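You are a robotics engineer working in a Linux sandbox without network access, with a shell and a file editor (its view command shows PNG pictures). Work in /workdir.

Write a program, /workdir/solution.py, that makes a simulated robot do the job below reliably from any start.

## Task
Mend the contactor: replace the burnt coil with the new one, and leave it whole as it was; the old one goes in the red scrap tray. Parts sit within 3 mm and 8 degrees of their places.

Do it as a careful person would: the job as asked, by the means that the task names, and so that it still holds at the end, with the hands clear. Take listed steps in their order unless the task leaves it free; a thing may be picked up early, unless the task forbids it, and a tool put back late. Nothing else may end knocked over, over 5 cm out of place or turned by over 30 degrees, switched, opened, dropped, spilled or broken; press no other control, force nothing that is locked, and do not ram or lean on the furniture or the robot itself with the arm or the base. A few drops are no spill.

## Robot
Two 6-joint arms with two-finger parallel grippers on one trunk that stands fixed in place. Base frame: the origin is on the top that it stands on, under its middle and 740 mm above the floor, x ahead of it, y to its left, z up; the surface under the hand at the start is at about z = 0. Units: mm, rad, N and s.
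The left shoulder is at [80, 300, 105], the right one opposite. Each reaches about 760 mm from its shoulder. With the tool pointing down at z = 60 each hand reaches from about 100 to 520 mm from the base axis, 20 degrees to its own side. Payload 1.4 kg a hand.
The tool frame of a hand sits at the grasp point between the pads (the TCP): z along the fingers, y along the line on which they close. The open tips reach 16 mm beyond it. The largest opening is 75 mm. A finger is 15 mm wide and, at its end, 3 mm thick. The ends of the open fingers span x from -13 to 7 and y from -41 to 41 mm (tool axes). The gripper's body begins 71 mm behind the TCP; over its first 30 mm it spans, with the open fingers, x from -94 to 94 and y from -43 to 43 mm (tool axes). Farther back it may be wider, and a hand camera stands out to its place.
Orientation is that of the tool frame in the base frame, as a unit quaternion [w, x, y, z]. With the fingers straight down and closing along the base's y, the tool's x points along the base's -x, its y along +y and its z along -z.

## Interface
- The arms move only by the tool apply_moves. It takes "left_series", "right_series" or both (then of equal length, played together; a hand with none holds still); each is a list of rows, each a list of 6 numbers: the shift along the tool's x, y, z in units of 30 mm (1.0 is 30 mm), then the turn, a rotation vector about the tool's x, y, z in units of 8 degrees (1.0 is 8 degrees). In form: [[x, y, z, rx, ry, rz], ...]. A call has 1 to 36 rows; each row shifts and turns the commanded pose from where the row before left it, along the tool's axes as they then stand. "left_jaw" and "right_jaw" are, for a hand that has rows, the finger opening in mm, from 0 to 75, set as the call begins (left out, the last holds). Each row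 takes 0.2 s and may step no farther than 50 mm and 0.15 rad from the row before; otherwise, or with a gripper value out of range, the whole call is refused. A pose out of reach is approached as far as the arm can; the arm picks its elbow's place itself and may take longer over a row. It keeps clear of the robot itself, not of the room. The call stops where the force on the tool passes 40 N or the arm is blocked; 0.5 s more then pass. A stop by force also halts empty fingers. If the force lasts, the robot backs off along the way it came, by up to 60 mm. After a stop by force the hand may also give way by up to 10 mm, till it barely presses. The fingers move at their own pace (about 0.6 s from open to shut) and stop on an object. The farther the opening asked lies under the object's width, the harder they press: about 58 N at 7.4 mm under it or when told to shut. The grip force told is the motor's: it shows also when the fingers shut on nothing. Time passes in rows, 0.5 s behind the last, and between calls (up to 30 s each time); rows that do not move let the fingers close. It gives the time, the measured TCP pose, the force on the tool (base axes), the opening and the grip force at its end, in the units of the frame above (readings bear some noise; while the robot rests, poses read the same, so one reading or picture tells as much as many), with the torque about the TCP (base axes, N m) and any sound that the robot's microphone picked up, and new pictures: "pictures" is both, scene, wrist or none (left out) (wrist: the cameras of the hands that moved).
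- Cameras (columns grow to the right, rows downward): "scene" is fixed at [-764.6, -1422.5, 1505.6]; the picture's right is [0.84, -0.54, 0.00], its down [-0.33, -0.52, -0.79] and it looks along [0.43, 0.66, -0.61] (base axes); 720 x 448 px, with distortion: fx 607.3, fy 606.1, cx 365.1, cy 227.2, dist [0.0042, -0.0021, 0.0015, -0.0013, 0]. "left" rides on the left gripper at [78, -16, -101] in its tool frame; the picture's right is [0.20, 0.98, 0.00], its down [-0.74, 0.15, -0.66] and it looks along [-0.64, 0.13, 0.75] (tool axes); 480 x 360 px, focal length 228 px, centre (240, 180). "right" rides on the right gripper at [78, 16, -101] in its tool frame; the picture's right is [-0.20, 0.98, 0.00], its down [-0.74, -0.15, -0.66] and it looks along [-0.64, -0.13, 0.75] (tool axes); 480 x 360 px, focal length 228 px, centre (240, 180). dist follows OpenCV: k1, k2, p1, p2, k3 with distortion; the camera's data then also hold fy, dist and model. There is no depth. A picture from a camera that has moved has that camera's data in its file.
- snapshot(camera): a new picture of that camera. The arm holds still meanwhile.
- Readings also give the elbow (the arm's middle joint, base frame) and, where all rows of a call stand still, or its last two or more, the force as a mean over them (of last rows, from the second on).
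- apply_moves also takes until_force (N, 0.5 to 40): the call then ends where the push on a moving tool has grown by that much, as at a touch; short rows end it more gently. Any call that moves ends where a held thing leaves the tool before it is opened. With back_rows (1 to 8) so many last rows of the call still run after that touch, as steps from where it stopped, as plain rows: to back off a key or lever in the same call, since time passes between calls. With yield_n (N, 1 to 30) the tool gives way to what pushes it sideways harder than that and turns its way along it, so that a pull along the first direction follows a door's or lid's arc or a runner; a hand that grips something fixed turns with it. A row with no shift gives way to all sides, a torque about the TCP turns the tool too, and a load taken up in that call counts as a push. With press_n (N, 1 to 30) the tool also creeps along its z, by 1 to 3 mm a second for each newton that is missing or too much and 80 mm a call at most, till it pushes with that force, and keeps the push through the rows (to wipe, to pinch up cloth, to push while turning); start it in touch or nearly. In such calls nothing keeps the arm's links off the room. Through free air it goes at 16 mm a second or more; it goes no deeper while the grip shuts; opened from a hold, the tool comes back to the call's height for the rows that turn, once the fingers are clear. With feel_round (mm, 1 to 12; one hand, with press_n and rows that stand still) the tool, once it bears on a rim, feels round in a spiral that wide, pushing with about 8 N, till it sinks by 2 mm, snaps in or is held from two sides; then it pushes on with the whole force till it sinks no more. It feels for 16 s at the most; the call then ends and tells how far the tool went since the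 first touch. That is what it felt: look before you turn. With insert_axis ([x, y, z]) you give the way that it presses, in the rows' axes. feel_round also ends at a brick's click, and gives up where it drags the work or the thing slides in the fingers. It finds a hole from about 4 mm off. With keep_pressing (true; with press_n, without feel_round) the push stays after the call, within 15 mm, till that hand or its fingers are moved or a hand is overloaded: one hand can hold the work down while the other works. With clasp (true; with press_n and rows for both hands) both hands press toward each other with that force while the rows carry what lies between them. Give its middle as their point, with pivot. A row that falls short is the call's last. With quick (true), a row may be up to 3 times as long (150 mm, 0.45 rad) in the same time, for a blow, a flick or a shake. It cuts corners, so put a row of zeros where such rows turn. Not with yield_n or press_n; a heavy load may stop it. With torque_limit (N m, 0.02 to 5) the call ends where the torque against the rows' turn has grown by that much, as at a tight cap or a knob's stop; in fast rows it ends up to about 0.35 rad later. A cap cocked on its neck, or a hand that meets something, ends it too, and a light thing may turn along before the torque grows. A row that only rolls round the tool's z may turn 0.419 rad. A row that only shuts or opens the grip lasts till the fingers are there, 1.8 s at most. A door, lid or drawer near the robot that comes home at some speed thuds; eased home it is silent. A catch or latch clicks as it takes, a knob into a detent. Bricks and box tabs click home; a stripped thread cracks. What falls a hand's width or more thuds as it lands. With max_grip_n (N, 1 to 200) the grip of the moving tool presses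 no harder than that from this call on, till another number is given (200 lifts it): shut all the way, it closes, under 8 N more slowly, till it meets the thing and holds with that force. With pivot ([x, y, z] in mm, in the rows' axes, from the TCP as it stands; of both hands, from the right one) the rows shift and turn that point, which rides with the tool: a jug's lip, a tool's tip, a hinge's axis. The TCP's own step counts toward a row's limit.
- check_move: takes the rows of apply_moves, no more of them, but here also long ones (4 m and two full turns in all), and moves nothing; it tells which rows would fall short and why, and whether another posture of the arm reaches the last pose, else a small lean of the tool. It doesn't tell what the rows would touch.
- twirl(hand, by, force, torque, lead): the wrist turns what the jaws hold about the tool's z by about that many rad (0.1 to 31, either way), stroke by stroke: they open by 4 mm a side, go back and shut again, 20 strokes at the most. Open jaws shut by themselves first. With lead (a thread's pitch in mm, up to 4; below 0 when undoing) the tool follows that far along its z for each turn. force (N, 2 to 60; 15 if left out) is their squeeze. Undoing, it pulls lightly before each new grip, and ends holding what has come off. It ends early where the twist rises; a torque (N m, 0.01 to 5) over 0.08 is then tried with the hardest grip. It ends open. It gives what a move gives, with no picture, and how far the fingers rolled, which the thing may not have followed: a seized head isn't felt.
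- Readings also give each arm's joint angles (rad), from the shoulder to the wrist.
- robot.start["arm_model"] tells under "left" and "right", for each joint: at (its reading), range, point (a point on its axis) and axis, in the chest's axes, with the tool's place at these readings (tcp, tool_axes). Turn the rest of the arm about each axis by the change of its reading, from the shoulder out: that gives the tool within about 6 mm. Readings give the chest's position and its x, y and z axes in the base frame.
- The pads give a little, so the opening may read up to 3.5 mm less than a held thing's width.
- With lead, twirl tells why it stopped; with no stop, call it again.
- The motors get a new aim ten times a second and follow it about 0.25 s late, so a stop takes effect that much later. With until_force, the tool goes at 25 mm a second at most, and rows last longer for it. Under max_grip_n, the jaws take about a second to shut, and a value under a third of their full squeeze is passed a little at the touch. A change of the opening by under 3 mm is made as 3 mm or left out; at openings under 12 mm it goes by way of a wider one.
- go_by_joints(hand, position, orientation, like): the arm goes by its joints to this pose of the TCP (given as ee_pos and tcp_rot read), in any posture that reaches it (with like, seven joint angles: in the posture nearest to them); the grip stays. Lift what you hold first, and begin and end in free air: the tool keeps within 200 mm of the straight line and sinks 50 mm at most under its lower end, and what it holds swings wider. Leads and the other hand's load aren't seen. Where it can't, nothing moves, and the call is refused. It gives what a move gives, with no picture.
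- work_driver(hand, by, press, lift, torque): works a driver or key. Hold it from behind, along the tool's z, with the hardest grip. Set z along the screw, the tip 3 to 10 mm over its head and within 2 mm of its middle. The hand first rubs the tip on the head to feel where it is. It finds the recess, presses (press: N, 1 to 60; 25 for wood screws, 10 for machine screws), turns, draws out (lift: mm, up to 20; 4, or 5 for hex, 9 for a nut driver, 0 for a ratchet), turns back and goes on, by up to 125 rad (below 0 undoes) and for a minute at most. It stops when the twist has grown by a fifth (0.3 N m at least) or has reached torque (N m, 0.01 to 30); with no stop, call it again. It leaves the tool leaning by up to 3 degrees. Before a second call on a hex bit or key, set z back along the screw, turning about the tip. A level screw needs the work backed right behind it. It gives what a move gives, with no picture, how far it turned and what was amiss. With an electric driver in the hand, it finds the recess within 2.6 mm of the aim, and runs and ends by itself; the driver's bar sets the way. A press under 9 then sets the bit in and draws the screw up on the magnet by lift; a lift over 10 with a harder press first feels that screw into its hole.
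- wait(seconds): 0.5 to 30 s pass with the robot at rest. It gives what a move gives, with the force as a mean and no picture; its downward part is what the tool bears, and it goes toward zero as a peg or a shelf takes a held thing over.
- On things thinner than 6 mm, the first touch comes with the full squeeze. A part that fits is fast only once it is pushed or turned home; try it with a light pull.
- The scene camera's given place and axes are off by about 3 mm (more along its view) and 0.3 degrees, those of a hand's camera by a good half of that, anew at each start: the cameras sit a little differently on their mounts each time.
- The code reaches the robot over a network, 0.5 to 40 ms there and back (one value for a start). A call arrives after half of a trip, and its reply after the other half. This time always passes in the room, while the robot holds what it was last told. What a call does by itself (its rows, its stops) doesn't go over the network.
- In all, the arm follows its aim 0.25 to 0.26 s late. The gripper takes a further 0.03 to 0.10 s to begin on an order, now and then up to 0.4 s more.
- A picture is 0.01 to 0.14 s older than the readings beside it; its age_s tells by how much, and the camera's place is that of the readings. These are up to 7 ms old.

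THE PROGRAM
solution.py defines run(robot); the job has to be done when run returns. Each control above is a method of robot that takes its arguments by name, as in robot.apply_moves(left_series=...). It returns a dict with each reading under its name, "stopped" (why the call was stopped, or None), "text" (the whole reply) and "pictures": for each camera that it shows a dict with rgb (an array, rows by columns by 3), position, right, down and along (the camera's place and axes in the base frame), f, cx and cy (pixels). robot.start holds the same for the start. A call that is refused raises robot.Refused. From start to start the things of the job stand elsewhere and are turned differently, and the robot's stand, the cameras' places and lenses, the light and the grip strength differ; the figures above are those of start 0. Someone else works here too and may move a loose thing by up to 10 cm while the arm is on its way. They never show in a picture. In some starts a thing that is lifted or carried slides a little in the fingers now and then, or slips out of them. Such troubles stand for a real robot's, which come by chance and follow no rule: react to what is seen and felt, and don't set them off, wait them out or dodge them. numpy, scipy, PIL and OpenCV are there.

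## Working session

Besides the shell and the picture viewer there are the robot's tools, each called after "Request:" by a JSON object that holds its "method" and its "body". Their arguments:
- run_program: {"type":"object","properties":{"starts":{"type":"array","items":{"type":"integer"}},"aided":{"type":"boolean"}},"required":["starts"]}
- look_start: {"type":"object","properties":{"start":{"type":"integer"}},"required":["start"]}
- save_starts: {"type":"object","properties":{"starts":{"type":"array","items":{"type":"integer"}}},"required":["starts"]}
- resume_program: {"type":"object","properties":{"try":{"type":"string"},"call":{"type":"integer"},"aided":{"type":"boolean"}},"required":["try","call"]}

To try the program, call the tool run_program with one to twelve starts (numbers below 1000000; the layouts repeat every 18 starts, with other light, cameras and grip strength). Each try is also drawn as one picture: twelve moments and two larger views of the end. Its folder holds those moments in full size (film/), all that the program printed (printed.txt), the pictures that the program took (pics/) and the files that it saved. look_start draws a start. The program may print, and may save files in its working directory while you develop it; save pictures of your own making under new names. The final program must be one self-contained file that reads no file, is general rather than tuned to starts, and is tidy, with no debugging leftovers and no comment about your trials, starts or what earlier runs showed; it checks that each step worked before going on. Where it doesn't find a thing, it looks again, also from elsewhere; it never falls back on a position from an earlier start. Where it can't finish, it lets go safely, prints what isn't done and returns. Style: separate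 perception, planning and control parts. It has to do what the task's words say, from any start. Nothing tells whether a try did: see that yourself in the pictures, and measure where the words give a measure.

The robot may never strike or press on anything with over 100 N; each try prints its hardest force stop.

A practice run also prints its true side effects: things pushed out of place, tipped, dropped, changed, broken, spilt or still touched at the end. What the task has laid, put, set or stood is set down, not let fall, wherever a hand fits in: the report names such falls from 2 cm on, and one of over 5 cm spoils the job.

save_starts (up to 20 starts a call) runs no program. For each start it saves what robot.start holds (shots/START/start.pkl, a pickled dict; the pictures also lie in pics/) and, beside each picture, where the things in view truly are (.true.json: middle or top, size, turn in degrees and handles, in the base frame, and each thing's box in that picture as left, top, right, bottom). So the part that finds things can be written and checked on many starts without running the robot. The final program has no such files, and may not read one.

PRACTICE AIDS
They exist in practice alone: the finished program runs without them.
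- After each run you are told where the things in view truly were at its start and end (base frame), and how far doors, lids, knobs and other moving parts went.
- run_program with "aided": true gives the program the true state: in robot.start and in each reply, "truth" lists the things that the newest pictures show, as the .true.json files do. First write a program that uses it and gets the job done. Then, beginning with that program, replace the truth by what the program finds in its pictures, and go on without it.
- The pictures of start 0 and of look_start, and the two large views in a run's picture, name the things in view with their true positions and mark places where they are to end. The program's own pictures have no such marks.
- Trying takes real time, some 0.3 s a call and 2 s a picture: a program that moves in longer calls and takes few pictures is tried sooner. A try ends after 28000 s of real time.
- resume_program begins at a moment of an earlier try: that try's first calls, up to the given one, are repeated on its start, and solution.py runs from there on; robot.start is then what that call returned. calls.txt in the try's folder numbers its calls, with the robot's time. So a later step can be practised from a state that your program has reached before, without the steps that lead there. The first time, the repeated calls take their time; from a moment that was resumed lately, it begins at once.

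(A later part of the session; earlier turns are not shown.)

```bash
cd /workdir && ls runs | tail -3 && grep -n -E "TROUBLE|> (bring|fit_in|unload|hunt)|STOP|sits " runs/024_start2/log.txt | sed -E 's/ +/ /g' | cut -c1-200
```

```text
024_start7
024_start8
024_start9
17:[ 5 t 8.6] > bring cover bench
33:[ 9 t 28.6] sits cover True q 0.85 n 256 rel [ 0.38 -0.02 -0.24] [-0.06 -0.16 0.02] ERR [ 0.3 0. -0.2] yaw 0.0
95:[ 38 t 78.5] > bring contact carrier bench
111:[ 42 t 86.4] sits contact carrier True q 0.76 n 320 rel [ 0.06 -0.01 0.06] [-0.48 -0.8 0.01] ERR [-0.2 0.1 -0.7] yaw 0.0
157:[ 59 t 118.4] > bring armature bench
173:[ 63 t 126.7] sits armature True q 0.80 n 117 rel [ 0.26 0.97 -1.09] [-0.38 -0.39 -0.07] ERR [ 0.2 0. -1.3] yaw -0.1
221:[ 81 t 157.8] > bring burnt coil scrap tray
238:[ 86 t 173.8] sits burnt coil True q 0.70 n 159 rel [-0.35 0.32 0.37] [-0.31 -0.02 -0.37] ERR [-0.4 -0.6 0.4] yaw -0.4
276:[ 97 t 199.2] TROUBLE Trouble('the right arm does not reach there')
284:[ 99 t 204.4] > unload right
321:[111 t 226.8] > bring burnt coil scrap tray
382:[130 t 263.9] > bring new coil contactor
417:[141 t 286.3] > fit_in left
455:[155 t 308.0] sits new coil True q 0.65 n 182 rel [-0.67 0.59 1.35] [-0.24 -0.05 -0.23] ERR [0.3 0.7 1.4] yaw -0.2
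456:[155 t 308.0] > bring armature contactor
492:[166 t 326.0] > fit_in left
536:[183 t 350.0] sits armature True q 0.74 n 119 rel [ 0.09 -0.44 -1.41] [-0.38 -0.55 0.71] ERR [ 1. 0.6 -1.7] yaw 0.7
537:[183 t 350.0] > bring contact carrier contactor
564:[193 t 366.5] move left 18r d=[13.79 3.39 57.89] {'until_force': 6} -> [336.2 396.7 87.5] F[-1.4 0.1 -0.7] w53.6 g0.1 STOP stopped in row 6 (left hand): the force on the tool changed by as much as
565:[194 t 368.2] move left 17r d=[22.09 8.59 59.87] {'until_force': 9} -> [337. 396.1 86.9] F[-0.8 -0.2 0.3] w53.6 g0.2 STOP stopped in row 6 (left hand): the force on the tool changed by as much as 
566:[194 t 368.2] TROUBLE Trouble('the fingers met something on their way round the contact carrier')
576:[197 t 373.4] > hunt contact carrier
609:[208 t 394.0] sits armature True q 0.78 n 118 rel [-0.58 -0.61 -0.1 ] [ 0.55 -0.22 -0.09] ERR [ 0.4 0.3 -0.3] yaw -0.1
613:[209 t 394.0] > bring contact carrier contactor
639:[219 t 410.5] move left 18r d=[15.83 -0.62 56.88] {'until_force': 6} -> [331.3 394.8 87. ] F[-1.3 -0.4 -0.7] w53.6 g0.1 STOP stopped in row 5 (left hand): the force on the tool changed by as much 
640:[220 t 412.6] move left 17r d=[19.46 5.45 57.79] {'until_force': 9} -> [325.5 393.7 77.5] F[-2.1 -0.1 -1. ] w53.6 g0.0 STOP stopped in row 8 (left hand): the force on the tool changed by as much a
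641:[220 t 412.6] TROUBLE Trouble('the fingers met something on their way round the contact carrier')
651:[223 t 417.8] > hunt contact carrier
684:[234 t 435.3] sits armature True q 0.81 n 147 rel [-0.78 -0.24 0.23] [ 0.88 -0.29 -0.19] ERR [ 0.2 0.6 -0. ] yaw -0.2
688:[235 t 435.3] > bring contact carrier contactor
714:[245 t 451.2] move left 17r d=[27.07 0.34 57.47] {'until_force': 6} -> [333.8 397.5 87.8] F[ 0.3 -0.4 0.6] w53.6 g0.1 STOP stopped in row 4 (left hand): the force on the tool changed by as much as
715:[246 t 452.9] move left 17r d=[26.73 5.36 56.04] {'until_force': 9} -> [334.5 396.6 87.2] F[-1.7 -0.4 0.3] w53.6 g0.1 STOP stopped in row 6 (left hand): the force on the tool changed by as much as
716:[246 t 452.9] TROUBLE Trouble('the fingers met something on their way round the contact carrier')
726:[249 t 458.1] > hunt contact carrier
759:[260 t 477.1] sits armature True q 0.78 n 130 rel [ 0.14 -0.38 -1.64] [ 1. -0.57 -0.07] ERR [ 1. 0.4 -1.9] yaw -0.1
763:[261 t 477.1] > bring contact carrier contactor
789:[271 t 493.9] move left 18r d=[19.56 0.44 57.07] {'until_force': 6} -> [334.9 391.9 86.3] F[-1.9 -0.9 0.8] w53.6 g0.1 STOP stopped in row 6 (left hand): the force on the tool changed by as much as
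790:[272 t 495.6] move left 17r d=[21.12 10.31 57.95] {'until_force': 9} -> [333.5 391.9 86.1] F[-2.1 0.1 1.7] w53.6 g0.0 STOP stopped in row 6 (left hand): the force on the tool changed by as much as
791:[272 t 495.6] TROUBLE Trouble('the fingers met something on their way round the contact carrier')
801:[275 t 500.8] > hunt contact carrier
834:[286 t 519.5] sits armature True q 0.82 n 148 rel [-0.08 -0.37 -1.44] [ 1.36 -0.31 0. ] ERR [ 0.9 0.4 -1.7] yaw -0.0
838:[287 t 519.5] > bring contact carrier contactor
863:[295 t 533.4] move left 16r d=[29.41 2.01 55.12] {'until_force': 6} -> [325.1 398.7 71.1] F[-0.3 -0.8 -0.1] w53.6 g0.0 STOP stopped in row 7 (left hand): the force on the tool changed by as much a
864:[296 t 536.6] move left 16r d=[29.03 1.97 55.29] {'until_force': 9} -> [320.2 395.9 29.1] F[-0.4 0.4 0.3] w53.6 g0.0 STOP stopped in row 13 (left hand): the force on the tool changed by as much as
865:[296 t 536.6] TROUBLE Trouble('the fingers met something on their way round the contact carrier')
878:[302 t 549.1] > hunt contact carrier
911:[313 t 568.1] sits armature True q 0.72 n 129 rel [-0.07 -0.04 -1.3 ] [ 0.45 -0.33 0.94] ERR [ 0.9 0.9 -1.5] yaw 0.9
915:[314 t 568.1] > bring contact carrier contactor
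937:[320 t 580.8] move left 16r d=[21.89 2.13 56.74] {'until_force': 6} -> [330.8 399.6 29.7] F[-1.4 0.6 0.1] w53.6 g0.0 STOP stopped in row 11 (left hand): the force on the tool changed by as much as
938:[321 t 583.0] move left 10r d=[-0.06 1.88 27.79] {'until_force': 9} -> [341.8 404.4 20.2] F[ 0.3 -0.2 2.6] w53.6 g0.1 STOP stopped in row 8 (left hand): the force on the tool changed by as much as
955:[331 t 598.5] > fit_in left
1078:[404 t 712.3] move left 9r d=[14.33 4.5 15.47] {'until_force': 6} -> [369.2 97.6 98.2] F[-1.3 1.1 -1.2] w35.2 g46.6 STOP stopped in row 4 (left hand): the force on the tool changed by as much as 
1079:[405 t 714.2] move left 8r d=[13.71 5.29 15.69] {'until_force': 9} -> [372.8 97.9 99. ] F[ 0.5 -0.1 1.6] w35.2 g46.8 STOP stopped in row 7 (left hand): the force on the tool changed by as much as
1147:[445 t 764.4] move left 8r d=[13.29 5.96 17.56] {'until_force': 6} -> [367.7 96.3 97.7] F[0.1 0.8 0.6] w35.2 g46.8 STOP stopped in row 5 (left hand): the force on the tool changed by as much as w
1148:[446 t 766.5] move left 9r d=[13.83 6.4 17.46] {'until_force': 9} -> [367.7 96.1 97.6] F[-0.2 -0.6 2. ] w35.2 g46.8 STOP stopped in row 8 (left hand): the force on the tool changed by as much as 
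1216:[486 t 816.0] move left 8r d=[13.1 6.37 17.86] {'until_force': 6} -> [364.6 95.2 96.5] F[-1. 1.3 -0.9] w35.2 g47.2 STOP stopped in row 4 (left hand): the force on the tool changed by as much as w
1217:[487 t 817.9] move left 8r d=[13.08 6.36 17.88] {'until_force': 9} -> [364.7 94.7 96.3] F[0.5 0.3 1.2] w35.2 g47.1 STOP stopped in row 7 (left hand): the force on the tool changed by as much as w
1276:[516 t 852.2] move left 8r d=[ 7.92 2.84 19.06] {'until_force': 6} -> [364. 96.4 91.2] F[-0.3 0.2 2.3] w35.2 g46.8 STOP stopped in row 7 (left hand): the force on the tool changed by as much as w
1296:[527 t 867.0] sits contact carrier True q 0.65 n 327 rel [ 2.82 -0.02 -0.21] [-0.45 -2.62 0.35] ERR [ 0.9 0.1 -1. ] yaw -0.6
1297:[527 t 867.0] > bring cover contactor
1338:[540 t 890.0] move left 26r d=[31.61 13.91 77.94] {'until_force': 6} -> [443.3 330.1 110.5] F[ 0.2 -0.8 1.4] w75.0 g0.1 STOP stopped in row 18 (left hand): the force on the tool changed by as muc
1339:[541 t 891.5] move left 18r d=[20.7 16.07 63.34] {'until_force': 9} -> [443.6 328.6 107.9] F[-0.4 -0.8 -1. ] w75.0 g0.0 STOP stopped in row 5 (left hand): the force on the tool changed by as much
1340:[541 t 891.5] TROUBLE Trouble('the fingers met something on their way round the cover')
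1353:[547 t 900.3] > hunt cover
1386:[558 t 921.1] sits contact carrier True q 0.58 n 291 rel [ 2.51 0.22 -0.1 ] [-0.28 -2.51 0.4 ] ERR [ 0.7 0.3 -0.9] yaw -0.6
1390:[559 t 921.1] > bring cover contactor
1428:[573 t 946.9] > fit_in left
1501:[613 t1012.9] move left 15r d=[15.99 1.56 49.49] {'until_force': 6} -> [362.5 101.4 155.3] F[ 0. -0.2 -2.7] w58.0 g52.2 STOP stopped in row 11 (left hand): the force on the tool changed by as muc
1562:[650 t1063.3] move left 11r d=[ 8.15 2.47 29.88] {'until_force': 6} -> [366.4 101.9 129.4] F[ 0.3 -1.3 2.1] w58.0 g52.4 STOP stopped in row 10 (left hand): the force on the tool changed by as muc
1708:[741 t1190.0] move left 4r d=[1.79 0.52 3.54] -> [363.1 97.5 93.5] F[-1.1 0.3 2.5] w57.7 g51.6 STOP stopped in row 4 (left hand): the force on the tool passed its limit at 41 N (the readings are 
1800:[804 t1280.8] move left 4r d=[2.26 0.51 3.26] -> [363.2 97.7 92.8] F[-2.2 -0.1 2.8] w58.0 g52.5 STOP stopped in row 4 (left hand): the force on the tool passed its limit at 42 N (the readings are
1892:[861 t1359.9] sits cover True q 0.85 n 248 rel [-0.35 -0.02 -0.11] [-0.05 0.3 0.15] ERR [-0.1 0. -0.1] yaw 0.1
```

View /workdir/runs/024_start2/film.png

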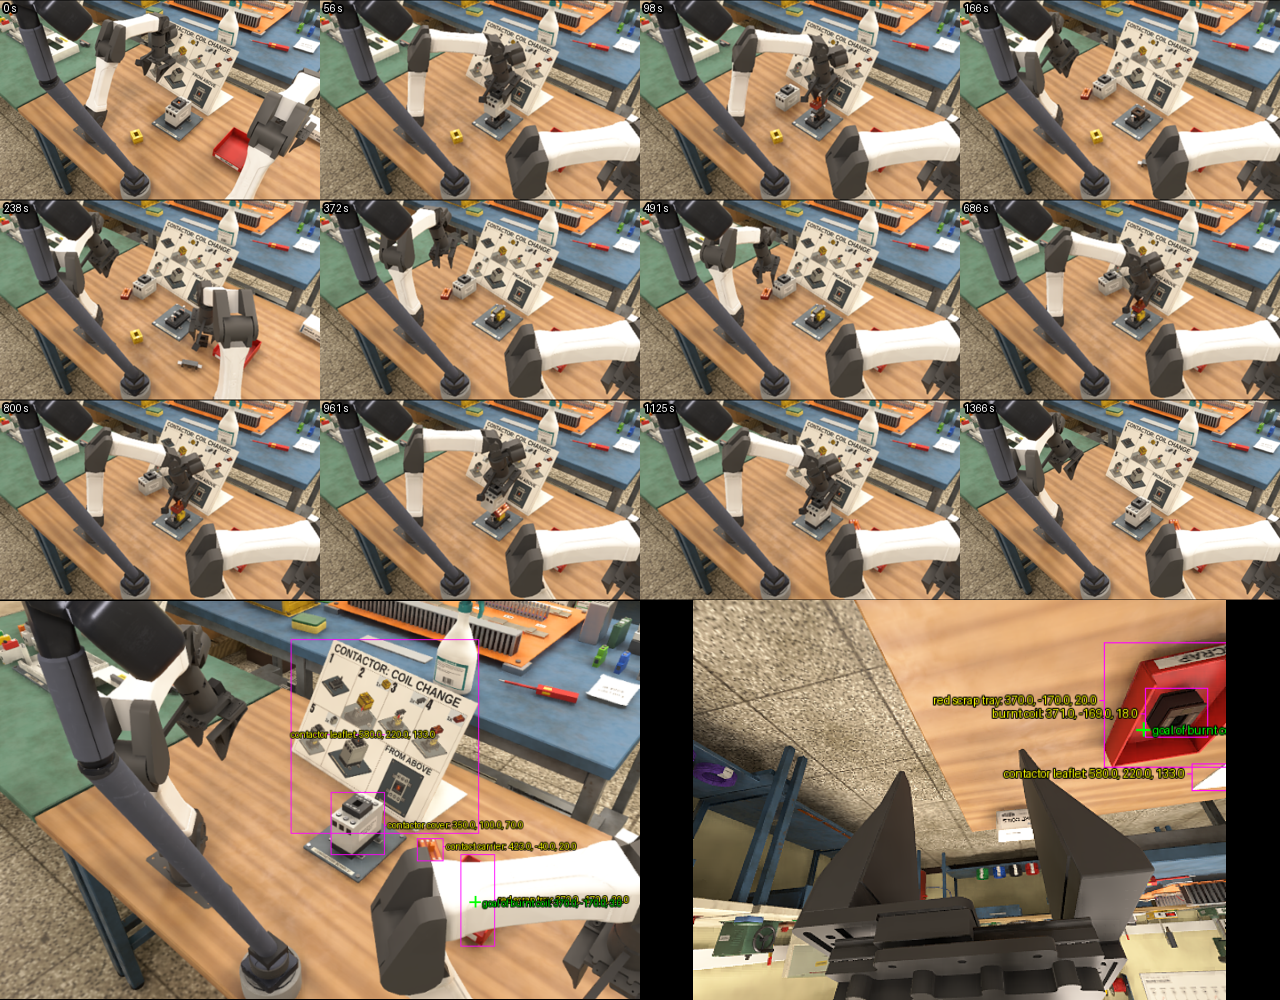

